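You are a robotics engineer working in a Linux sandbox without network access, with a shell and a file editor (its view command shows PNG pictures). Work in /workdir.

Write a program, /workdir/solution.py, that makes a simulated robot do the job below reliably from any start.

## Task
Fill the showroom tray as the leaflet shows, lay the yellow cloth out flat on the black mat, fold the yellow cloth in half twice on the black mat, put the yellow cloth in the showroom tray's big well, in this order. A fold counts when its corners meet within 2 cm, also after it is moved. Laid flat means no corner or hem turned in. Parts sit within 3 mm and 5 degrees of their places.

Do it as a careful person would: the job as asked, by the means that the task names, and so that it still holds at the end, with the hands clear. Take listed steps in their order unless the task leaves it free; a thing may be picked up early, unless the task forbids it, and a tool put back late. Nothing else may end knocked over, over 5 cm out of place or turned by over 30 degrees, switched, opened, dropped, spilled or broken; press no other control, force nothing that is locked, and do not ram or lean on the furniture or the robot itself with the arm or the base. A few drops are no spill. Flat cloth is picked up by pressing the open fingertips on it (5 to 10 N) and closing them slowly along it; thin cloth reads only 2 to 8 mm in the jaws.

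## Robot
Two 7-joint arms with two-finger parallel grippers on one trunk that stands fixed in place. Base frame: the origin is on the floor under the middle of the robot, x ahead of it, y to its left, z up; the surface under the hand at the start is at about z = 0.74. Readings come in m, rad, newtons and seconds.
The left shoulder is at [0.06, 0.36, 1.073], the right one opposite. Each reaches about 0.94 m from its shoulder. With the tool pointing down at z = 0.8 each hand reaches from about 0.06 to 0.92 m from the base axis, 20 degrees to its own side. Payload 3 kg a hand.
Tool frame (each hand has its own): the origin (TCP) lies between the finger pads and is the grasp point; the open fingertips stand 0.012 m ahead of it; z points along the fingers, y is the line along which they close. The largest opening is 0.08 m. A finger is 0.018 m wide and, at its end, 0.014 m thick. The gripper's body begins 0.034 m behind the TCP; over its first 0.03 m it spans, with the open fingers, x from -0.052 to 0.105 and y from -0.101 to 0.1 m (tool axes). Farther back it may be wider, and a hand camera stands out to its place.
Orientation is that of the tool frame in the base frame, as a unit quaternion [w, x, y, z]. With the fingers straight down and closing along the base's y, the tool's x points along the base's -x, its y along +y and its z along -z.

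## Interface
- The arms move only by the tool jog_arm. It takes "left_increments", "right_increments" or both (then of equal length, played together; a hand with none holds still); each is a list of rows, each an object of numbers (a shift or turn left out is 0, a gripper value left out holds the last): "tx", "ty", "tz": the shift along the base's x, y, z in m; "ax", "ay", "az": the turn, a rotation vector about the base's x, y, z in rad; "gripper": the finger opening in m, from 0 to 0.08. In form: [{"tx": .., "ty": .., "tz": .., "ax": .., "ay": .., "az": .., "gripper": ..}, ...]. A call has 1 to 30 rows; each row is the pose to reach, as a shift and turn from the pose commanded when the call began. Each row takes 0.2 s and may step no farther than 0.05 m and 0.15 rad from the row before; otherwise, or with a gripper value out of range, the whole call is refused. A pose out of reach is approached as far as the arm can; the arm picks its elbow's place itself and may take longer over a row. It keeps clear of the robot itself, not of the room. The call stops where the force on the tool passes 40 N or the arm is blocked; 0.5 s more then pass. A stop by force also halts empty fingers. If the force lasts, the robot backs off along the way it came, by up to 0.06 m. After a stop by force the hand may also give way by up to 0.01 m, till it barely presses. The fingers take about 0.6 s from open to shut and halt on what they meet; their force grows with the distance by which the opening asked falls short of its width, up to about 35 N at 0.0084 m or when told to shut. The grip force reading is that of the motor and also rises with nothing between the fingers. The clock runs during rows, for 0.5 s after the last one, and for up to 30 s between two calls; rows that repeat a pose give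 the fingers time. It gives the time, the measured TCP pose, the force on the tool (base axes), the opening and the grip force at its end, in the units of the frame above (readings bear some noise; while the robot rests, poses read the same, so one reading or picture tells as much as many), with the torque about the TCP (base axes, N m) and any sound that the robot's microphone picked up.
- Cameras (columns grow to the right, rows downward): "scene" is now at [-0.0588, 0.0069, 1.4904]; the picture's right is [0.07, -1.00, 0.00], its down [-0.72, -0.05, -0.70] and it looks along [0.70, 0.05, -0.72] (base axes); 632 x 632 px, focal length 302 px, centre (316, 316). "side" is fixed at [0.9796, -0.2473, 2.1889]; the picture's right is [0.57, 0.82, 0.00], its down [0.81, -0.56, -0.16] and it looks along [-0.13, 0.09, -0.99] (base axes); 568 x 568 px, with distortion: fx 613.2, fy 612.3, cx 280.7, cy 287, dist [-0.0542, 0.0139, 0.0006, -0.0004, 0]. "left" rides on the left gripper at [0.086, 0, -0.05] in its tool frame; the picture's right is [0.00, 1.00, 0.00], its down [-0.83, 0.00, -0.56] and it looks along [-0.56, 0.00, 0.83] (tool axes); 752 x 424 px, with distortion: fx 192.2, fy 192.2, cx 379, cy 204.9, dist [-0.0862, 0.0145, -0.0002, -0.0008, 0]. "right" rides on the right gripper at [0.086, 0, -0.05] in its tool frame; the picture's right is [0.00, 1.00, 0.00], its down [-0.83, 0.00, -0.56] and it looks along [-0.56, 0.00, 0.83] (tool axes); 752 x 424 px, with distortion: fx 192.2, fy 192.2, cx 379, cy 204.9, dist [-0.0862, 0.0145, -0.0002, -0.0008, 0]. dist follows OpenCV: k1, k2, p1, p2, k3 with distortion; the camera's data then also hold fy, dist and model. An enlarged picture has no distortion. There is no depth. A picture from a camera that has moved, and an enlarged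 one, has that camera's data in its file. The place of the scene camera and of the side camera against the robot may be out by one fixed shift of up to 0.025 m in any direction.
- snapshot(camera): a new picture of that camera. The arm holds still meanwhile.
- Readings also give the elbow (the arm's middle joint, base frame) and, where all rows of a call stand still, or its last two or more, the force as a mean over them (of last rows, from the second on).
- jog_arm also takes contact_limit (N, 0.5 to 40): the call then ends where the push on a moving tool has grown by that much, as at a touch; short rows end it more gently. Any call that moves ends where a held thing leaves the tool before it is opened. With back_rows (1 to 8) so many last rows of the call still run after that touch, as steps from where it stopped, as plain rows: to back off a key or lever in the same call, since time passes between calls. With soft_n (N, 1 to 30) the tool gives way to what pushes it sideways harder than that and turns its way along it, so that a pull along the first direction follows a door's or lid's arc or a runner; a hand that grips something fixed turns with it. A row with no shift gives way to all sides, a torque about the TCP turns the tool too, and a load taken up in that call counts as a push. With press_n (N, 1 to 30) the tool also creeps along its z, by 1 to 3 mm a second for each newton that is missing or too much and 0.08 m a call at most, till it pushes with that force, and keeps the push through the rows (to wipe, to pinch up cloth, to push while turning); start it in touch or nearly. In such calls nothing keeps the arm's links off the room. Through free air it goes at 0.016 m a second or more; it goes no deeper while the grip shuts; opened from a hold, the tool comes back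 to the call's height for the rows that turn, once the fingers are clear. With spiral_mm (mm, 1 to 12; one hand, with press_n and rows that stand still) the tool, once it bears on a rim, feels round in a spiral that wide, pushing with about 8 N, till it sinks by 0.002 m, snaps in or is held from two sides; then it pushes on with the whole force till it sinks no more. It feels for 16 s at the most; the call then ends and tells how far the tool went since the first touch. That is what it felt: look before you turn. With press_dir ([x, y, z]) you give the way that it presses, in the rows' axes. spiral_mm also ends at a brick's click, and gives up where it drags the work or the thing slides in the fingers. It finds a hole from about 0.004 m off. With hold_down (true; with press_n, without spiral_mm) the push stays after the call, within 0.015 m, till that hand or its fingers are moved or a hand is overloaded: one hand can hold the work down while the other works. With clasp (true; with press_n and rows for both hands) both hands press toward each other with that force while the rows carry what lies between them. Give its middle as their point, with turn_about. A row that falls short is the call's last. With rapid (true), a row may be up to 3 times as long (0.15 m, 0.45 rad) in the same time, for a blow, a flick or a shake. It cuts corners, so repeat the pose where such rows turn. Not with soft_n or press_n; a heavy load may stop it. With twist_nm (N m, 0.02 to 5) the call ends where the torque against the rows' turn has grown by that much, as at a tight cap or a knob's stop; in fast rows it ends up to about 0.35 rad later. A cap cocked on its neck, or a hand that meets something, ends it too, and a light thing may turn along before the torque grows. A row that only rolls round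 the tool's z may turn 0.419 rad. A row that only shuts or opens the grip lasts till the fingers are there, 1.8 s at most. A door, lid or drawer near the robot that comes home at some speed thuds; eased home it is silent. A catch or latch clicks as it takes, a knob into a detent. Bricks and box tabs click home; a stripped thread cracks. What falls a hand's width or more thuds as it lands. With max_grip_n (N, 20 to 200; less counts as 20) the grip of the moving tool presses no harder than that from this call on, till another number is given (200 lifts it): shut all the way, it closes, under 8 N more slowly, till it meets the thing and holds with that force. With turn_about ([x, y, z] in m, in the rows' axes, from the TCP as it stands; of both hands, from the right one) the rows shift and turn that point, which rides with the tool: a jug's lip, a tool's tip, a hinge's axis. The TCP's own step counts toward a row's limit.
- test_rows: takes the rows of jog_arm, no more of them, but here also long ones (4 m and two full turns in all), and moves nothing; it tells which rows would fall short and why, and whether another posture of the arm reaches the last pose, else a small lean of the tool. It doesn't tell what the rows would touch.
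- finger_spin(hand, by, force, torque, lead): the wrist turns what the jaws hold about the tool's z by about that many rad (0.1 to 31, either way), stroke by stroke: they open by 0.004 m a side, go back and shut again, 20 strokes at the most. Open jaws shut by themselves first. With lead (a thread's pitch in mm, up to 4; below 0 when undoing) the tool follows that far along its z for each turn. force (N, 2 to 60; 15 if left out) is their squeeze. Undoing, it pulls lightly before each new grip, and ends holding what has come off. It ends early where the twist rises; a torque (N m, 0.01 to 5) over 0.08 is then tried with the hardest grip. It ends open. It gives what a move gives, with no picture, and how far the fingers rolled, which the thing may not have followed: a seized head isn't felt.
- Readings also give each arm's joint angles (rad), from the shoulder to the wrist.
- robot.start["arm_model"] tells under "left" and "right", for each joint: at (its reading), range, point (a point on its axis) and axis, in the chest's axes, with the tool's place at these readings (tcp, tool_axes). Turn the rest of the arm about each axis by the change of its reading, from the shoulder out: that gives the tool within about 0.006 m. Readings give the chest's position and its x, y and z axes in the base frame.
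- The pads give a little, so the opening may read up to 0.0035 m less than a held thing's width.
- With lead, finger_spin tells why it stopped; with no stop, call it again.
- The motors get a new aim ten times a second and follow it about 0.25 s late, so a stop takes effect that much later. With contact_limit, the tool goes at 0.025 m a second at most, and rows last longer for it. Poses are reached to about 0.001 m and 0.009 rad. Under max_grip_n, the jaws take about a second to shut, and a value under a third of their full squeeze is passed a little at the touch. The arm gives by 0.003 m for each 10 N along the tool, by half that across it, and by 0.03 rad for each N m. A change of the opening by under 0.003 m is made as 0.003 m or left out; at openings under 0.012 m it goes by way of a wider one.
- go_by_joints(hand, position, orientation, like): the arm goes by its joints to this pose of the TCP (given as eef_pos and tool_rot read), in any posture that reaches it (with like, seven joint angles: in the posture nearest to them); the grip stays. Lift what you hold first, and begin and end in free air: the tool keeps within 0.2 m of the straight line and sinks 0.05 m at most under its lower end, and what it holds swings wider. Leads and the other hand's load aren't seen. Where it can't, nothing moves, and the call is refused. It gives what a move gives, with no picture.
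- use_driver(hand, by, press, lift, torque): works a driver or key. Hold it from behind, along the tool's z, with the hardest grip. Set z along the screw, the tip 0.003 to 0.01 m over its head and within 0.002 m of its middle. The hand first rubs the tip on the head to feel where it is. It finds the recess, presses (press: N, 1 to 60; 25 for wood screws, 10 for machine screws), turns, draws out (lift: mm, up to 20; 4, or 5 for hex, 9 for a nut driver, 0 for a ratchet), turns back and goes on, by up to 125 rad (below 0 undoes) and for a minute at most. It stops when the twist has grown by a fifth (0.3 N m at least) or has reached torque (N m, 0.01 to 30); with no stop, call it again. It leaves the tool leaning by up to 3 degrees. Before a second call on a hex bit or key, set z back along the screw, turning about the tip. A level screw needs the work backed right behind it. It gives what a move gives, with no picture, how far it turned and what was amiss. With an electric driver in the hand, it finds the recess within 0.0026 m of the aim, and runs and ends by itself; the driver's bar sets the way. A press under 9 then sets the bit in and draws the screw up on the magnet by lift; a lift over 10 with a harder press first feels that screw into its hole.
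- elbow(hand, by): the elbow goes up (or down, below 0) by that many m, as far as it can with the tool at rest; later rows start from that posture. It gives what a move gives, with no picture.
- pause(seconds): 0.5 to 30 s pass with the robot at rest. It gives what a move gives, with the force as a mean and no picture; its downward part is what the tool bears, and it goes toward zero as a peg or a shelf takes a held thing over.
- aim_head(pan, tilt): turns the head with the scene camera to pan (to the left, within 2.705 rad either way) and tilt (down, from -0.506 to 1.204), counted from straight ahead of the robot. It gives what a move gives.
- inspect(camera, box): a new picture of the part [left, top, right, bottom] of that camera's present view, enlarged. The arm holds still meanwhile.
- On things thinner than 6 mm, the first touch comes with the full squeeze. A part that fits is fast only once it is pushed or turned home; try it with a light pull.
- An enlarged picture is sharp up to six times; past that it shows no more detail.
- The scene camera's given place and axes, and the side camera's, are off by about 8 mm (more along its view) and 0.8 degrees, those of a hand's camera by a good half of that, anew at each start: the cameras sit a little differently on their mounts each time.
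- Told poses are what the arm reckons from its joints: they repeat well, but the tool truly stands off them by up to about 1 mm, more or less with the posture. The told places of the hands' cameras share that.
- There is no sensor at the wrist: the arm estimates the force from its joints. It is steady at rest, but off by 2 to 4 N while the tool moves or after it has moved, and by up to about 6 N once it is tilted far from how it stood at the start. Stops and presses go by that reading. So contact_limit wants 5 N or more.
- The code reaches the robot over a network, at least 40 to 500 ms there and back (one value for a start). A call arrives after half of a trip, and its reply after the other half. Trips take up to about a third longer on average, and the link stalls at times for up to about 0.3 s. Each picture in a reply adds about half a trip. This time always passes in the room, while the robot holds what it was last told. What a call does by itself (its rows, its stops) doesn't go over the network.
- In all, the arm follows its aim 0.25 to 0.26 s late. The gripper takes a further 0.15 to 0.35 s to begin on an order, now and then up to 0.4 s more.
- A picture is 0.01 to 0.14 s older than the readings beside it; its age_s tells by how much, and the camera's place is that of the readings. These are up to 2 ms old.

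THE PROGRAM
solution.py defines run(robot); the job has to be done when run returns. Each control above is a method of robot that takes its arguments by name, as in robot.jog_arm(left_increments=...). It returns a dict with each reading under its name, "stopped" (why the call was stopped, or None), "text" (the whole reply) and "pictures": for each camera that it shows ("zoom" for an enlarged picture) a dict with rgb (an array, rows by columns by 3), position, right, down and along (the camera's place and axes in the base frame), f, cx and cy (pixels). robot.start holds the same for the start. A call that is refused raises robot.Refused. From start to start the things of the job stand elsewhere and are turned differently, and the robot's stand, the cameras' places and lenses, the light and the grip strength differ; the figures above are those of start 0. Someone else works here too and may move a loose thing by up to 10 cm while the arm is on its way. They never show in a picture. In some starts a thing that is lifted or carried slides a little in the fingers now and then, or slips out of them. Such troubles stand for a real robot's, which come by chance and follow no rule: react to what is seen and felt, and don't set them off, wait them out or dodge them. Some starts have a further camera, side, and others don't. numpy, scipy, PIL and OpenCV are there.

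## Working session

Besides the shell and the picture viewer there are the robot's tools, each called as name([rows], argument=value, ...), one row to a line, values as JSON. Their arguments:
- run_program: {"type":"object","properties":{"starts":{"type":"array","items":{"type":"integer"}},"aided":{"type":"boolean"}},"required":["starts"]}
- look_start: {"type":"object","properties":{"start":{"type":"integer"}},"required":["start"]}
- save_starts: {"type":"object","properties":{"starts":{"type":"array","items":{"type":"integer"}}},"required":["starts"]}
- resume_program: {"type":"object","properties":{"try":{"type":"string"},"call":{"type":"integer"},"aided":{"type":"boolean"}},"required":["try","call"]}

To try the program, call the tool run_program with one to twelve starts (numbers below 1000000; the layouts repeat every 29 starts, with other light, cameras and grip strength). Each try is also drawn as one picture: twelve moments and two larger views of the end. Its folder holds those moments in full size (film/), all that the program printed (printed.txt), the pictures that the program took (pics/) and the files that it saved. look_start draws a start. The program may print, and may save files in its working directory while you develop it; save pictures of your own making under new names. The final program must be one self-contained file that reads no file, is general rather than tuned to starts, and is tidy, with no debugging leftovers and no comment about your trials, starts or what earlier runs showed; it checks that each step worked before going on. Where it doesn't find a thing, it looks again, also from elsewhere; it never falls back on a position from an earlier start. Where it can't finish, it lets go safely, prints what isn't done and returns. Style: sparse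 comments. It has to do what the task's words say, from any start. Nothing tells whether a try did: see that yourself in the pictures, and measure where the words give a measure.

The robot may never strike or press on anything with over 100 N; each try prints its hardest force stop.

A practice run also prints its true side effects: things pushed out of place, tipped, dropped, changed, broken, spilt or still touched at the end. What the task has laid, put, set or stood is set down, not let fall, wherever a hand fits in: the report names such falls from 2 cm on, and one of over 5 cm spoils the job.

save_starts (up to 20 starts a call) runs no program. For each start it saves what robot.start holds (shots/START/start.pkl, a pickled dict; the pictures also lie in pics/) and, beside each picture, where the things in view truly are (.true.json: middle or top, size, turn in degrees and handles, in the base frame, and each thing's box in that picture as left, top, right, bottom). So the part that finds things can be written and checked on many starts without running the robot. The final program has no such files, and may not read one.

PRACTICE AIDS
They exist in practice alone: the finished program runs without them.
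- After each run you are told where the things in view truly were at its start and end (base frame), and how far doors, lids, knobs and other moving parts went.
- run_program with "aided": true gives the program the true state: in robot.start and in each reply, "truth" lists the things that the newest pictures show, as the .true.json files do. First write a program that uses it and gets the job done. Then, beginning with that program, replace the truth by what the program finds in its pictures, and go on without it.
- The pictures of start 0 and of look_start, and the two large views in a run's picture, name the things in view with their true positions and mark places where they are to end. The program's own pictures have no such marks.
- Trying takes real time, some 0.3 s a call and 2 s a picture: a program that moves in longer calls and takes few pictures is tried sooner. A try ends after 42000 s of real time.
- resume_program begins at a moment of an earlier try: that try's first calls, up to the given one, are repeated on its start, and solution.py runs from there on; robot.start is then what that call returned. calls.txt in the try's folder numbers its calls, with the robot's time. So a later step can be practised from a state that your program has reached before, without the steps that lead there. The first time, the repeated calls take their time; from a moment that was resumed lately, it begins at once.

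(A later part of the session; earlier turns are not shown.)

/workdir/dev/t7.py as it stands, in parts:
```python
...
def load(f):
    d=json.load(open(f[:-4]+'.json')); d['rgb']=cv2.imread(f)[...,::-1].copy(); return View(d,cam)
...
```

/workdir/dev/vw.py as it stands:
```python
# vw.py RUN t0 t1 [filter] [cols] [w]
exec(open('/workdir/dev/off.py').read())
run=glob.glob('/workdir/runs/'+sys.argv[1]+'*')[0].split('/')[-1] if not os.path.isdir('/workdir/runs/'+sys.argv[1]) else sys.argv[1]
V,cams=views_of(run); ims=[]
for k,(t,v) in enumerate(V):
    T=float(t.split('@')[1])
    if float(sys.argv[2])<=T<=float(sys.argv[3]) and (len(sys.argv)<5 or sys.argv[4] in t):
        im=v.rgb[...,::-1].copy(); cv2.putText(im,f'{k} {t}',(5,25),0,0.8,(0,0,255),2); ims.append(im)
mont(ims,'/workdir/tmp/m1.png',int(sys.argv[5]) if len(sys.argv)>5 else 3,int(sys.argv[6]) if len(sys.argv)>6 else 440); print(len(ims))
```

```bash
cd /workdir && grep -o 'passed its limit at [0-9]* N' runs/*/log.txt | sed -E 's/runs.//; s/.log.txt:passed its limit at//' | tr '\n' ';'; echo; grep -c ' > move' runs/0[4-8]*/log.txt | awk -F: '{s+=$2} END {print s, "moves"}'; grep -c 'pinched' runs/0[4-8]*/log.txt | awk -F: '{s+=$2} END {print s, "pinches"}'; cat src/d_tray.py
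```

```text
045_start102 40 N;045_start102 40 N;045_start102 52 N;045_start105 156 N;048_start139 40 N;061_start141 42 N;066_start125 40 N;076_start125 62 N;076_start125 46 N;076_start125 55 N;076_start125 72 N;076_start125 61 N;082_start152 40 N;088_start160 57 N;088_start164 40 N;
174 moves
409 pinches


# ---------------------------------------------------------------- filling the tray

PITCHES = np.array([0, 0.2, 0.35, 0.5, 0.65, 0.8])
IN_HAND = np.array([0.003, 0.0003, 0.003, 0.005, 0.01, 0.005])
PIVOTED = np.array([0.008, 0.0003, 0.008, 0.005, 0.2, 0.005])


def turns_of(kind):
    return np.arange(24) * math.pi / 12 if kind.round else np.arange(4) * math.pi / 2


def span(kind, turn):
    """Width between the jaws when the hand is turned by this against the thing."""
    core = kind.half[:2] - kind.radius
    return 0.019 if kind is BOTTLE else round(2 * (kind.radius + core @ np.abs(along(turn))[::-1]), 4)


def hold_poses(arm, kind, pos, yaw):
    """Hand poses for an upright thing, by turn and pitch; low things are held clear of the pockets' rims."""
    turn, pitch = np.meshgrid(turns_of(kind), PITCHES, indexing='ij')
    if kind.tall:
        ahead, rise = 0 * pitch, kind.half[2] - (0.012 if kind is PACK else 0.007) + 0 * pitch
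    else:
        ahead = 0.006 * pitch * np.cos(pitch) - TIP * np.sin(pitch)
        rise = kind.rim + 0.0008 - kind.half[2] + 0.009 * np.sin(pitch) + TIP * np.cos(pitch)
    yaw = yaw + turn
    return arm.unwrap(np.stack([pos[0] + ahead * np.cos(yaw), pos[1] + ahead * np.sin(yaw), pos[2] + rise,
                                yaw, pitch, 0 * yaw], -1))


def mismatch(part, goal):
    """Distance and turn of a part against its place."""
    period = {PACK: math.pi, WATCH: 2 * math.pi}.get(part.kind, 1e-9)
    return norm(part.pos - goal.pos), abs(wrap(part.yaw - goal.yaw, period))


def next_feeler(tries):
    """Where the pocket most likely is, given these (offset, height) misses; close to it a part sinks into the chamfer."""
    if not tries:
        return np.zeros(2)
    spots = 0.001 * lattice(np.arange(-5, 5.1, 0.5), np.arange(-4, 4.1, 0.5))
    offsets, heights = map(np.array, zip(*tries))
    off = np.abs(spots[:, None] - offsets).max(-1)
    rims = heights + np.clip(0.0024 - off, 0, 0.0018)
    rims -= rims.sum(1, keepdims=True) / (len(tries) + 1)
    cost = ((spots / [0.002, 0.0016]) ** 2).sum(1) + np.minimum((rims / 0.0006) ** 2, 5).sum(1) + 8 * (off < 0.0009).sum(1)
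    return spots[np.argmin(cost)]


def failures(failed, arm, poses):
    """How often this arm has already failed at about these poses."""
    return sum(np.linalg.norm((poses - pose) * [1, 1, 1, 0.03, 0.03, 0], axis=-1) < 0.012
               for other, pose in failed if other is arm)


class Holds:
    """The ways in which a hand may hold a part at one place: their merits, and the loose parts in their way."""

    def __init__(self, room, arm, part, place, skew, margin, failed):
        self.arm, self.part, self.place, self.skew = arm, part, place, skew
        self.poses = poses = hold_poses(arm, part.kind, place.pos, place.yaw + skew)
        self.openings = np.array([span(part.kind, turn + skew) + margin for turn in turns_of(part.kind)])
        gaps = {}
        for opening in set(self.openings):
            rows = self.openings == opening
            for owner, gap in room.gaps(arm, poses[rows], opening, [p for p in room.parts if p is not part]).items():
                gaps.setdefault(owner, np.zeros(poses.shape[:2]))[rows] = gap.reshape(-1, len(PITCHES))
        slack = np.minimum(arm.slack(poses), arm.slack(raised(poses, 0.09)))
        slack[np.linalg.norm(poses[..., :2] - room.berth(room.rig.other(arm))[:2], axis=-1) < 0.26] = -1
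        blocked = np.array([gap <= 0.002 for gap in gaps.values()])
        loose = np.array([owner is not None and not owner.placed for owner in gaps])
        nearest = np.where(blocked, 0.008, list(gaps.values())).min(0, initial=0.008)
        merit = nearest + 0.3 * np.minimum(slack, 0.03) - 0.006 * PITCHES
        merit -= 0.4 * failures(failed, arm, poses)
        self.merit = np.where((slack > 0.004) & ~blocked[~loose].any(0), merit, -np.inf)
        self.owners, self.blocked = [owner for owner, free in zip(gaps, loose) if free], np.moveaxis(blocked[loose], 0, -1)

    def ways(self, put=None):
        """The best hold for each set of blockers, best first; with put, holds that serve at both places."""
        merit, blocked = self.merit[:, None], self.blocked[:, None]
        if put:
            index = np.arange(len(merit))
            alike = (index[:, None] - index) % {PACK: 2, WATCH: 4}.get(self.part.kind, 1) == 0
            swing = np.abs(self.poses[:, None, :, 3] - put.poses[..., 3])
            merit = np.where(alike[..., None], merit + put.merit - 0.001 * swing, -np.inf)
            blocked = blocked | put.blocked
        merit, ways = merit - blocked.sum(-1), {}
        for i, j, p in zip(*np.unravel_index(np.argsort(-merit, axis=None)[:np.isfinite(merit).sum()], merit.shape)):
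            crowd = tuple(itertools.compress(self.owners, blocked[i, j, p]))
            if crowd not in ways:
                hands = [(self.arm, holds.poses[k, p], holds.openings[k]) for holds, k in ((self, i), (put, j)) if holds]
                width = span(self.part.kind, turns_of(self.part.kind)[i])
                ways[crowd] = Move(merit[i, j, p], crowd, hands, self.arm, self.part, width, self.skew, put and put.place)
            if not crowd:
                break
        return list(ways.values())

    def free(self, put=None):
        return next((move for move in self.ways(put) if not move.crowd), None)


Move = collections.namedtuple('Move', 'merit crowd hands arm part width skew goal')


class Filler:
    def __init__(self, room):
        self.room, self.rig = room, room.rig
        tray = room.tray

        def place(kind, colour, xy):
            return Thing(kind, colour, tray.world(at(xy, kind.half[2])), tray.yaw - math.pi / 2)

        self.steps = [[place(CHARGER, 'blue', ring) for ring in RINGS[:4]],
                      [place(WATCH, colour, POCKETS[colour]) for colour in ORDER],
                      [place(PACK, colour, SLOTS[colour]) for colour in ORDER],
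                      [place(BOTTLE, 'sky', RINGS[4])]]
        self.yard = cv2.convexHull(np.array([part.pos[:2] for part in room.parts], np.float32))
        self.failed, self.checked = [], None

    # -- planning

    def final(self, place):
        return any(place in step for step in self.steps)

    def holds(self, arm, part, place=None, skew=0):
        return Holds(self.room, arm, part, place or part, skew, 0.006 if self.final(place) else 0.011, self.failed)

    def grips(self, part):
        """The holds of both hands; askew to the part's sides only where no square one reaches it."""
        for size in (0, 0.2, 0.4, 0.6) * (not part.fallen):
            found = [self.holds(arm, part, skew=skew) for arm in self.rig.arms[::-1] for skew in {size, -size}]
            found = [holds for holds in found if np.isfinite(holds.merit).any()]
            if found or part.kind.round:
                return found
        return []

    def spots(self, part):
        """Free places, the best first: the big well for tall parts, else roomy ones on the table."""
        room, height = self.room, part.kind.half[2]
        low, high = self.yard.min((0, 1)), self.yard.max((0, 1))
        spots = [at(xy, room.table + height) for xy in
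                 itertools.product(np.arange(low[0], high[0], 0.02), np.arange(low[1], high[1], 0.02))
                 if cv2.pointPolygonTest(self.yard, tuple(map(float, xy)), True) > 0.01 and room.off_mat(xy) > 0.005]
        spots += list(room.tray.world(lattice((-0.055, 0), (-0.055, 0, 0.055), [height])))
        others = [other for other in room.parts if other is not part]

        def merit(spot):
            far = [(norm((other.pos - spot)[:2]), other) for other in others]
            if min(d for d, _ in far) < 0.048 or norm(spot - part.pos) < 0.005:
                return -1
            clash = [d for d, other in far if not other.placed and other.kind.tall != part.kind.tall]
            return min(clash + [0.14]) + 0.3 * min(0.08, *(d for d, _ in far)) - 0.03 * norm(spot - part.pos) + \
                0.2 * (part.kind.tall and self.in_well(spot))

        return sorted((spot for spot in spots if merit(spot) > 0), key=merit, reverse=True)

    def in_well(self, pos):
        return np.abs((pos - self.room.tray.pos) @ self.room.tray.rot)[:2].max() < 0.085

    def aside(self, part, put=None, spared=()):
        """A move to a free spot, clear of the spared hand poses, from which the right hand gets the part (to put)."""
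        right = self.rig.right
        yaws = [0.0] if part.kind.round else np.arange(0, math.pi * (1 + (part.kind is WATCH)), math.pi / 6)
        for take in self.grips(part):
            moves, tried = [], set()
            for rank, spot in enumerate(self.spots(part) if take.free() else []):
                for place in (Thing(part.kind, part.colour, spot, yaw) for yaw in yaws):
                    if any(self.room.gaps(hand, pose, opening, [place])[place][0] < 0.006
                           for hand, pose, opening in spared):
                        continue
                    move = take.free(self.holds(take.arm, part, place, take.skew))
                    then = move and next(iter(self.holds(right, part, place).ways(put)), None)
                    if then and not (put and then.crowd):
                        moves.append(move._replace(merit=move.merit + max(then.merit, -0.01) - 0.0002 * rank))
                        tried.add(rank)
                if len(tried) >= (1 if self.in_well(spot) else 5):
                    break
            if moves:
                return max(moves, key=lambda move: move.merit)
        return None

    def clear(self, move, spared=(), depth=0):
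        """A move that takes away one of the parts that block this one."""
        spared = [*spared, *move.hands]
        found = next(filter(None, (self.aside(blocker, spared=spared) for blocker in move.crowd)), None)
        if found or depth > 1:
            return found
        ways = [way for blocker in move.crowd for take in self.grips(blocker) for way in take.ways()
                if way.crowd and move.part not in way.crowd]
        ways = sorted(ways, key=lambda way: -way.merit)[:3]
        return next(filter(None, (self.clear(way, spared, depth + 1) for way in ways)), None)

    def crosswise(self, part):
        """Hand poses and widths for a fallen part, with the jaws across it and first near its top."""
        kind, top = part.kind, part.rot[:, 2]
        sides = [(unit(np.cross(UP, top)), span(kind, 0))] if kind.round else \
            [(part.rot[:, k], 2 * kind.half[k]) for k in np.argsort(np.abs(part.rot[2, :2])) if abs(part.rot[2, k]) < 0.75]
        for end, (side, width), rise, pitch, sign in itertools.product(
                (1, 0, -1), sides, (0, 0.006, 0.011), (0, -0.2, -0.35, 0.3, 0.55), (1, -1)):
            ahead = unit(np.cross(UP, sign * side))
            rot = np.c_[ahead, sign * side, np.cross(ahead, sign * side)]
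            grip = part.pos + end * top * (kind.half[2] - 0.01) - rise * rot[:, 2]
            grip[2] = max(grip[2], self.room.floor(grip[:2]) + 0.017)
            yield np.r_[grip, tool_angles(rot @ rot_vec([0, pitch, 0]), 0)], width

    def righting(self, move, tips, spots):
        """The move, ended at a free spot where the part stands (tip 0) or lies with its top toward the shoulder."""
        room, part, (arm, start, opening) = self.room, move.part, move.hands[0]
        rot, others = tool_rot(start[3:]), [other for other in room.parts if other is not part]
        ahead, _, down = part.rot[:, 2] @ rot
        for tip, spot, turn in itertools.product(tips, spots, (0, 0.5, -0.3, 1.0, 2.0, 3.0)):
            pitch = wrap(math.atan2(ahead, -down) + tip)
            if not -0.4 < pitch < (0.8 if tip else 1.4) or turn > 1 and (tip or pitch > 0.8) or \
                    tip and (self.in_well(spot) or any(norm(other.pos - spot) < 0.075 for other in others)):
                continue
            angles = arm.azimuth(spot) + arm.side * turn + math.pi * (tip < 0), pitch, 0
            swing = tool_rot(angles) @ rot.T
            goal = Thing(part.kind, part.colour, spot).rest(swing @ part.rot, room.floor(spot[:2]))
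            end = arm.unwrap(np.r_[goal.pos + swing @ (start[:3] - part.pos), angles])
            if arm.slack(end) > 0.03 and not failures(self.failed, arm, end) and room.gap(arm, end, opening, others)[0] > 0.003:
                ended = move._replace(hands=[move.hands[0], (arm, end, opening)], goal=goal)
                if self.carriage(ended, start):
                    return ended
        return None

    def raising(self, part):
        """A move that stands a fallen part up; else one that lays it handier, or clears the way to it."""
        room, moves = self.room, []
        others, spots = [other for other in room.parts if other is not part], self.spots(part)
        for (pose, width), arm in itertools.product(self.crosswise(part), self.rig.arms[::-1]):
            start, opening = arm.unwrap(pose), width + 0.011 + 0.02 * abs(pose[5])
            if min(arm.slack([start, raised(start, 0.09)])) > 0.004 and failures(self.failed, arm, start) < 2:
                gaps = room.gaps(arm, start, opening, others)
                crowd = tuple(other for other in others if gaps[other][0] < 0.002)
                moves += [Move(0, crowd, [(arm, start, opening)], arm, part, width, 0, None)] * bool(gaps[None][0] > 0.001)
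        high = [move for move in moves if (move.hands[0][1][:3] - part.pos) @ part.rot[:, 2] > 0.01]
        tries = [(move, [0]) for move in high] + [(move, [-QUARTER, QUARTER]) for move in moves]
        found = next(filter(None, (self.righting(move, tips, spots) for move, tips in tries if not move.crowd)), None)
        blocked = {move.crowd: move for move in moves[::-1] if move.crowd}
        return found or next(filter(None, (self.clear(blocked[crowd]) for crowd in sorted(blocked, key=len))), None)

    def plan(self, goals):
        right, options = self.rig.right, []
        for part in self.room.parts:
            goal = next((goal for goal in goals if (goal.kind, goal.colour) == (part.kind, part.colour)), None)
            if goal and not part.placed and not part.fallen and (part.button_known or part.kind is not WATCH):
                put = self.holds(right, part, goal)
                options += [(way.merit, way, None) for way in self.holds(right, part).ways(put)]
                options += [(way.merit - 1.1 - 0.3 * (way.arm is not right), way, put) for take in self.grips(part)
                            for way in take.ways()]
                options += [(way.merit - 3, way, None) for way in put.ways() if way.crowd]
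        for _, way, put in sorted(options, key=lambda option: -option[0])[:25]:
            move = self.clear(way) if way.crowd else self.aside(way.part, put) if put else way
            if move:
                return move
        moves = (self.aside(part) for part in self.room.parts
                 if part.kind.tall and not part.placed and not self.in_well(part.pos))
        return next((move for move in moves if move and self.in_well(move.goal.pos)), None)

    # -- looking

    def close_view(self, arm, part):
        return arm.camera.zoom(part.world(cube([0, 0, 0], part.kind.half + 0.012)))

    def read_button(self, watch):
        """Turn the watch head's frame so that its button is on the +x side."""
        room, arm = self.room, self.rig.right
        room.park(self.rig.left)
        sights = sorted(((side, swing) for side in (0, math.pi) for swing in (0, 0.5, -0.5)),
                        key=lambda s: abs(s[1]) + 0.5 * math.cos(watch.yaw + sum(s) - arm.azimuth(watch.pos)))
        for side, swing in sights:
            eye = watch.pos + at(0.15 * along(watch.yaw + side + swing), 0.17)
            line = np.linspace(watch.pos, eye, 40)[:20]
            if any(box_gap((line - part.pos) @ part.rot, -part.kind.half, part.kind.half).min() < 0.01
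                   for part in room.parts if part.kind.tall):
                continue
            if not room.aim(arm, watch.pos, [eye]):
                continue
            view, seen = self.close_view(arm, watch), copy.copy(watch)
            others = [part for part in room.parts if part is not watch]
            fit([seen], [view], others, reaches=(0.005, 0.003, 0.002, 0.001, 0.001))
            if seen.support < 0.4:
                return False
            side = button_side(view, seen, others)
            if side:
                watch.rot, watch.button_known = seen.rot @ rot_z(math.pi * (side < 0)), True
                return True
        return True

    def strays(self, arm):
        """The loose parts that the hand's camera should show, but that are no longer where they were."""
        room, view, gone = self.room, arm.camera.snap(), []
        for part in room.parts:
            others = [other for other in room.parts if other is not part]
            pixels = view.project(part.world(part.kind.skin))
            if part.placed or norm(part.pos - view.eye) > 0.3 or not view.sees(pixels, 5).all() or \
                    sample(hidden_mask(view, part, others), pixels).mean() > 0.25:
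                continue
            for close in (False, True):
                seen = copy.copy(part)
                fit([seen], [self.close_view(arm, part) if close else view], others, reaches=(0.004, 0.002, 0.001))
                if seen.support > 0.2 and norm(seen.pos - part.pos) < 0.006:
                    break
            else:
                gone.append(part)
        return gone

    def refind(self, parts):
        room = self.room
        room.parts = [part for part in room.parts if part not in parts]
        missing = room.survey([(part.kind, part.colour) for part in parts], [part.pos[:2] for part in parts])
        if missing:
            raise Trouble('not found: ' + ', '.join(str(Thing(kind, colour, UP)) for kind, colour in missing))

    # -- moving

    def carriage(self, move, start):
        """The lowest free way for the part, held at this pose, to its goal."""
        room, part, load = self.room, move.part, copy.copy(move.part)
        rot = tool_rot(start[3:])
        load.pos, load.rot = (part.pos - start[:3] - 0.007 * part.kind.tall * UP) @ rot, rot.T @ part.rot
        _, end, opening = move.hands[1]
        heights = room.table + end[2] - room.floor(move.goal.pos[:2]) + np.array([0.02, 0.028, 0.037, 0.044, 0.055, 0.075, 0.1])
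        others = [other for other in room.parts if other is not part]
        return room.route(move.arm, start, end, heights[heights > start[2] + 0.003], opening, others, load)

    def take(self, move):
        """Grip the part; tell the way to its goal if that worked."""
        room, arm, part = self.room, move.arm, move.part
        _, pose, opening = move.hands[0]
        way = self.carriage(move, pose)
        if not way or not room.travel(arm, level(pose, room.table + 0.105), opening):
            note('no way', bool(way))
            self.failed += [(arm, pose), (arm, move.hands[1][1])][:2 - bool(way)]
            return None
        gone = [] if self.checked is part else self.strays(arm)
        before, others = copy.copy(part), [other for other in room.parts if other is not part]
        fit([part], [self.close_view(arm, part)], others, reaches=(0.006, 0.004, 0.002, 0.001, 0.001))
        self.checked = part if gone else None
        if part.support < 0.35 or gone:
            note('gone', *gone, part.support)
            self.refind(set(gone) | ({part} if part.support < 0.35 else set()))
            return None
        turn = part.rot @ before.rot.T
        if norm(part.pos - before.pos) > 0.003 or abs(heading(turn[:, 0])) > 0.1:
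            note('moved', part.pos - before.pos)
            return None
        pose = np.r_[part.pos + turn @ (pose[:3] - before.pos), pose[3] + heading(turn[:, 0]), pose[4:]]
        if arm.go(level(pose, arm.pos[2] - 0.004), pose, speed=0.05, contact_limit=8):
            arm.grip(0.0, rows=1, max_grip_n=25)
            if move.width - 0.005 < arm.width < opening - 0.008:
                return [level(pose, way[0][2]), *way[1:]]
            note('bad grip', arm.width)
        self.let_go(arm, opening)
        self.failed.append((arm, pose))
        self.refind([part])
        return None

    def let_go(self, arm, opening):
        arm.grip(opening, rows=3)
        for _ in range(3):
            if arm.go(raised(arm.pose, 0.02), level(arm.pose, max(self.room.table + 0.115, arm.pos[2] + 0.03)), speed=0.12):
                break

    def look_in_hand(self, arm, part):
        """See how the held part has slid or swung between the fingers."""
        view, seen = self.close_view(arm, part), copy.copy(part)
        fit([seen], [view], play=IN_HAND, frame=arm.rot, reaches=(0.008, 0.006, 0.004, 0.002, 0.001, 0.001))
        if part.kind.tall and seen.support < 0.55:
            guesses = []
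            for swing, slide in itertools.product((0, 0.3, -0.3, 0.6, -0.6, 0.9, -0.9, 1.2, -1.2), (0.011, 0)):
                guess, turn = copy.copy(part), rot_vec(swing * arm.rot[:, 1])
                guess.pos, guess.rot = arm.pos + turn @ (part.pos - arm.pos) + slide * arm.rot[:, 2], turn @ part.rot
                guesses.append(guess)
            swung = best_fit(guesses, [view], (), PIVOTED, arm.rot)
            if swung.support > seen.support + 0.1:
                seen, part.rot = swung, swung.rot
        note('in hand', part, seen, arm)
        slide = (seen.pos - part.pos) * (seen.support > 0.35)
        part.pos = part.pos + slide * ramp(np.array([norm(slide[:2])] * 2 + [abs(slide[2])]), 0.0012, 0.0025)

    def lower(self, arm, part, goal):
        """Bring the held part down into its place; tell whether it went in, feeling about if it meets a rim."""
        pose, before, tries = arm.pose, arm.pos, []
        foot = part.pos + (goal.rot[:, 2] - part.rot[:, 2]) * part.kind.half[2] * self.final(goal)
        offset = (foot - arm.pos) @ arm.rot * [1, 0, 1]
        while len(tries) < 12:
            feeler = next_feeler(tries)
            pose[:3] = goal.pos - tool_rot(pose[3:]) @ offset + rot_z(pose[3]) @ at(feeler, 0)
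            above = raised(pose, part.kind.rim + 0.003)
            if tries:
                arm.go(level(arm.pose, max(arm.pos[2] + 0.002, above[2])), speed=0.03)
            if arm.go(level(pose, max(arm.pos[2] - 0.003, above[2])), above, speed=0.05, contact_limit=8):
                arm.go(pose, speed=0.012, contact_limit=6)
            note('lowered', part, arm.pos - pose[:3], feeler * 1000)
            height = arm.pos[2] - pose[2]
            if arm.lost or height < 0.55 * part.kind.rim or not self.final(goal):
                return True
            tries.append((feeler + ((arm.pos - pose[:3]) @ rot_z(pose[3]))[:2], height - part.kind.rim))
            if len(tries) > 1 and min(excess for _, excess in tries) > 0.005:
                break
        part.pos = part.pos + arm.pos - before
        return False

    def carry(self, arm, part, way):
        """Take the held part along this way; tell whether it got there."""
        width, offset, turn = arm.width, (part.pos - arm.pos) @ arm.rot, arm.rot.T @ part.rot
        arrived = arm.go(way[0], speed=0.05) and arm.go(*way[1:], speed=0.06 if part.kind.tall else 0.11)
        part.pos, part.rot, part.sunk = arm.pos + arm.rot @ offset, arm.rot @ turn, 0.0
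        if not arrived and not arm.lost and arm.width > width - 0.005:
            arm.go(raised(arm.pose, self.room.table + part.kind.half[2] - part.pos[2]), speed=0.03, contact_limit=7)
        return arrived and arm.width > width - 0.005

    def follow_tray(self, measured=None):
        riders = [part for part in self.room.parts if part is not measured and self.room.off_tray(part.pos[:2]) < 0]
        self.room.follow_tray(riders + [goal for step in self.steps for goal in step])

    def make(self, move):
        room, arm, part, goal = self.room, move.arm, move.part, move.goal
        way = self.take(move)
        if not way:
            return
        origin, opening, place = copy.copy(part), max(arm.width + 0.008, move.hands[1][2]), goal
        part.placed = False
        for _ in range(4):
            if not self.carry(arm, part, way):
                note('carry failed', part, arm.width, self.rig.last['stopped'])
                self.failed += [(arm, move.hands[1][1])] * (not arm.lost)
                self.let_go(arm, move.hands[0][2])
                self.refind([part])
                return
            self.look_in_hand(arm, part)
            held = move._replace(hands=[(arm, arm.pose, opening)])
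            rescue = part.rot[:, 2] @ place.rot[:, 2] < 0.99 and self.righting(held, [0, -QUARTER, QUARTER], self.spots(part))
            if rescue:
                note('move', rescue)
                place, way = rescue.goal, self.carriage(rescue, arm.pose)
                continue
            if self.lower(arm, part, place):
                break
            place, way = origin, way[::-1]
        self.let_go(arm, opening)
        part.pos, part.rot = place.pos.copy(), place.rot @ rot_z(move.skew / 2)
        part.sunk = (room.tray.pos[2] + part.kind.rim + 0.001) * self.final(place)
        fit([part], [self.close_view(arm, part)], room.parts, reaches=(0.006, 0.005, 0.003, 0.002, 0.001, 0.001))
        note('set down', part, place, mismatch(part, place))
        play = 0.0027 + 0.0018 * part.kind.tall
        if self.final(goal) and (place is not goal or mismatch(part, goal)[0] > 0.8 * play):
            self.follow_tray(part)
        off, turned = mismatch(part, goal)
        if part.support < 0.3:
            self.refind([part])
        elif self.final(goal) and off < play and turned < 0.075:
            part.placed = goal

    def unseated(self):
        """The placed parts that a look from above no longer shows in their places."""
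        room, gone = self.room, []
        self.follow_tray()
        views = [view for spot in ((0.17, -0.04), (0, -0.12))
                 for view in room.look_down(self.rig.right, room.tray.world(at(spot, 0))[:2], 0.14, 0.26 * UP)]
        for part in room.parts:
            seen = copy.copy(part)
            fit([seen], views, [other for other in room.parts if other is not part], reaches=(0.004, 0.002, 0.001))
            note('check', seen, part.placed)
            if seen.support < 0.25 or mismatch(seen, part.placed)[0] > 0.004 + 0.002 * part.kind.tall:
                gone.append(part)
        return gone

    def next_move(self, goals):
        fallen = [part for part in self.room.parts if part.fallen]
        if fallen:
            move = next(filter(None, map(self.raising, fallen)), None) or self.plan(goals)
        elif goals[0].kind is WATCH:
            watches = [part for part in self.room.parts if part.kind is WATCH and not part.placed]
            if not any(watch.button_known for watch in watches):
                lost = [watch for watch in watches if not self.read_button(watch)]
                if lost:
                    return self.refind(lost)
            move = self.plan(goals) or self.aside(watches[0])
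        else:
            move = self.plan(goals)
        if move is None:
            raise Trouble(f'no way to get at the {goals[0]}')
        return move

    def fill(self):
        for _ in range(40):
            filled = [part.placed for part in self.room.parts]
            goals = next(filter(None, ([goal for goal in step if goal not in filled] for step in self.steps)), None)
            if not goals:
                gone = self.unseated()
                if not gone:
                    return
                self.refind(gone)
                continue
            move = self.next_move(goals)
            if move:
                self.room.park(self.rig.other(move.arm))
                note('move', move)
                self.make(move)
        raise Trouble('the tray is not filled')
```

```bash
cd /workdir && python3 dev/vw.py 088_start162 384 420 / 4 370; python3 - <<'EOF'
import pickle
V = pickle.load(open('/workdir/runs/088_start162/views.pkl','rb'))
for t,d in V[::-1]:
    w=[x for x in d['things'] if 'purple watch' in x['name']]
    if w: print(t,w); break
EOF
sed -n 200,315p src/c_room.py
```

```text
14
look_down/look_over@414 [{'name': 'purple watch head', 'centre': [0.715, -0.345, 0.764], 'size': [0.033, 0.039, 0.011], 'yaw': 0.0, 'tilt': 57, 'foot_top_z': [0.747, 0.781]}]

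    def follow_tray(self, riders):
        """Measure the tray again; if it has slid, the riders go along with it."""
        arm, old = self.rig.right, copy.copy(self.tray)
        covered = {(part.kind, part.colour) for part in self.parts if self.off_tray(part.pos[:2]) < 0}
        seen = copy.copy(old)
        seen.kind = tray_kind([PLATE] + [marks[colour] for kind, marks in ((WATCH, FLOORS), (PACK, LABELS))
                                         for colour in ORDER if (kind, colour) not in covered])
        views = self.look_down(arm, old.world(at(PLATE_MIDDLE, 0))[:2], 0.18)
        fit([seen], views, self.parts, reaches=(0.012, 0.008, 0.005, 0.003, 0.002, 0.001))
        if seen.support < 0.5:
            seen = find_tray(arm.camera.snap(), self.table, seen.kind)
            if seen is None:
                return
            seen.pos[2] = old.pos[2]
            fit([seen], views, reaches=(0.005, 0.003, 0.002, 0.001))
        note('tray', seen, old)
        if np.linalg.norm(seen.world(PLATE[0]) - old.world(PLATE[0]), axis=1).max() > 0.0028:
            for thing in [self.tray, *riders]:
                thing.pos, thing.rot = seen.world((thing.pos - old.pos) @ old.rot), seen.rot @ old.rot.T @ thing.rot

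    def touch(self, arm, spot, yaw):
        """The height of the surface at this spot, by feel."""
        pose = arm.unwrap(np.r_[spot + (TIP + 0.035) * UP, yaw, 0, 0])
        self.travel(arm, pose, 0.04)
        arm.go(raised(pose, -0.027), speed=0.025, contact_limit=6)
        for _ in range(3):
            before = arm.pos[2]
            arm.grip(0.04, rows=6, press_n=6)
            if before - arm.pos[2] < 0.002:
                break
        height = arm.pos[2] - TIP
        arm.go(raised(pose, 0.05), opening=0.08)
        return height

    def find_leaflet(self):
        arm, views = self.rig.right, []
        for side in (-0.1, 0.02, -0.04, 0.1):
            if self.aim(arm, self.tray.world([0.1, side, 0]), [self.tray.world([0.1, side, 0.28])],
                        yaws=self.tray.yaw + np.array([-1.3, 1.3])):
                views.append(arm.camera.snap())
            found = len(views) > 1 and find_leaflet(views[-2:], self.tray, self.table)
            if found:
                self.leaflet = found
                return

    def survey(self, wanted, near=()):
        """Find the wanted parts afresh: near these places, then beside the tray, then all over the table."""
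        origin = self.tray.pos[:2]
        rounds = [[xy + side for xy in near for side in ((0.04, 0.03), (-0.04, -0.03))],
                  origin + [(0.17, 0.17), (0.15, 0.32), (0.05, 0.34), (-0.05, 0.33), (-0.03, 0.17)],
                  origin + [(0.07, 0.2), (0, 0), (0.17, -0.02), (0.07, -0.12), (0, 0.46), (0.18, 0.44), (0.1, 0.6)]]
        wanted, views, spots = list(wanted), [], []
        for stops in rounds:
            for spot in stops:
                views += self.look_over(spot)
                spots.append(spot)
            for kind, colour in dict.fromkeys(wanted * bool(views)):
                box = np.min(spots, axis=0) - 0.13, np.max(spots, axis=0) + 0.13
                for part in find_parts(kind, colour, views, self.floor, box, self.parts, wanted.count((kind, colour))):
                    if part.fallen or part.support < 0.55 or \
                            sum(view.sees(view.project(part.world(kind.skin))).all() for view in views) < 1 + kind.tall:
                        close = [view for over in ((0.06, 0, 0.26), (-0.06, 0.07, 0.26), (-0.06, -0.07, 0.26))
                                 for view in self.look_over(part.pos[:2], 0.08, np.array(over))]
                        views, box = views + close, (part.pos[:2] - 0.03, part.pos[:2] + 0.03)
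                        part = next(iter(find_parts(kind, colour, close or views, self.floor, box, self.parts)), None)
                    if part:
                        if part.fallen and kind is PACK:
                            label_up(views, part)
                        self.parts.append(part)
                        wanted.remove((kind, colour))
            if not wanted:
                break
        for part in self.parts:
            seen = copy.copy(part)
            fit([seen], views, [other for other in self.parts if other is not part], reaches=(0.003, 0.002, 0.001))
            if seen.support > 0.5 and not part.placed:
                part.pos, part.rot = seen.pos, seen.rot
        return wanted

    def look_over(self, spot, half=0.11, over=0.3 * UP):
        """A view from above, by the right hand where it gets there."""
        for arm in self.rig.arms[::-1]:
            if norm(spot - arm.shoulder[:2]) < 0.93:
                self.park(self.rig.other(arm))
                views = self.look_down(arm, spot, half, over)
                if views:
                    return views
        return []

    def calibrate(self):
        """Find the mount errors of the head's and the left hand's cameras from the parts."""
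        rig = self.rig
        middle = np.mean([part.pos for part in self.parts], axis=0)
        self.park(rig.right)
        calibrate(rig.head, [rig.head.zoom([part.pos + cube([0, 0, 0], 0.04) for part in self.parts])],
                  self.parts, self.floor)
        views = []
        target = at(middle[:2] + [-0.02, 0.06], self.table)
        for offset in ((-0.1, 0.1, 0.24), (0.02, 0.2, 0.22), (0, 0.04, 0.26)):
            back = at(unit(rig.left.shoulder[:2] - target[:2]), 0)
            if self.aim(rig.left, target, [target + offset + back * d for d in (0, 0.04, 0.08, 0.14)]):
                if not views:
                    balance(rig.left.camera.snap())
                views.append(rig.left.camera.zoom(cube(target, [0.12, 0.12, 0])))
        if views:
            calibrate(rig.left.camera, views, self.parts, self.floor)
        self.park(rig.left)

    def find_mat(self):
        rig, area = self.rig, self.tray.world([0.1, 0.57, -TRAY_FLOOR])
        self.mat = find_mat([rig.head.zoom(cube(area, [0.3, 0.35, 0]))], self.tray, self.table)
        if self.mat is None and self.look_down(rig.left, area[:2], 0.3):
            self.mat = find_mat([rig.left.camera.snap()], self.tray, self.table)
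        if self.mat is None:
            raise Trouble('the mat was not found')
```

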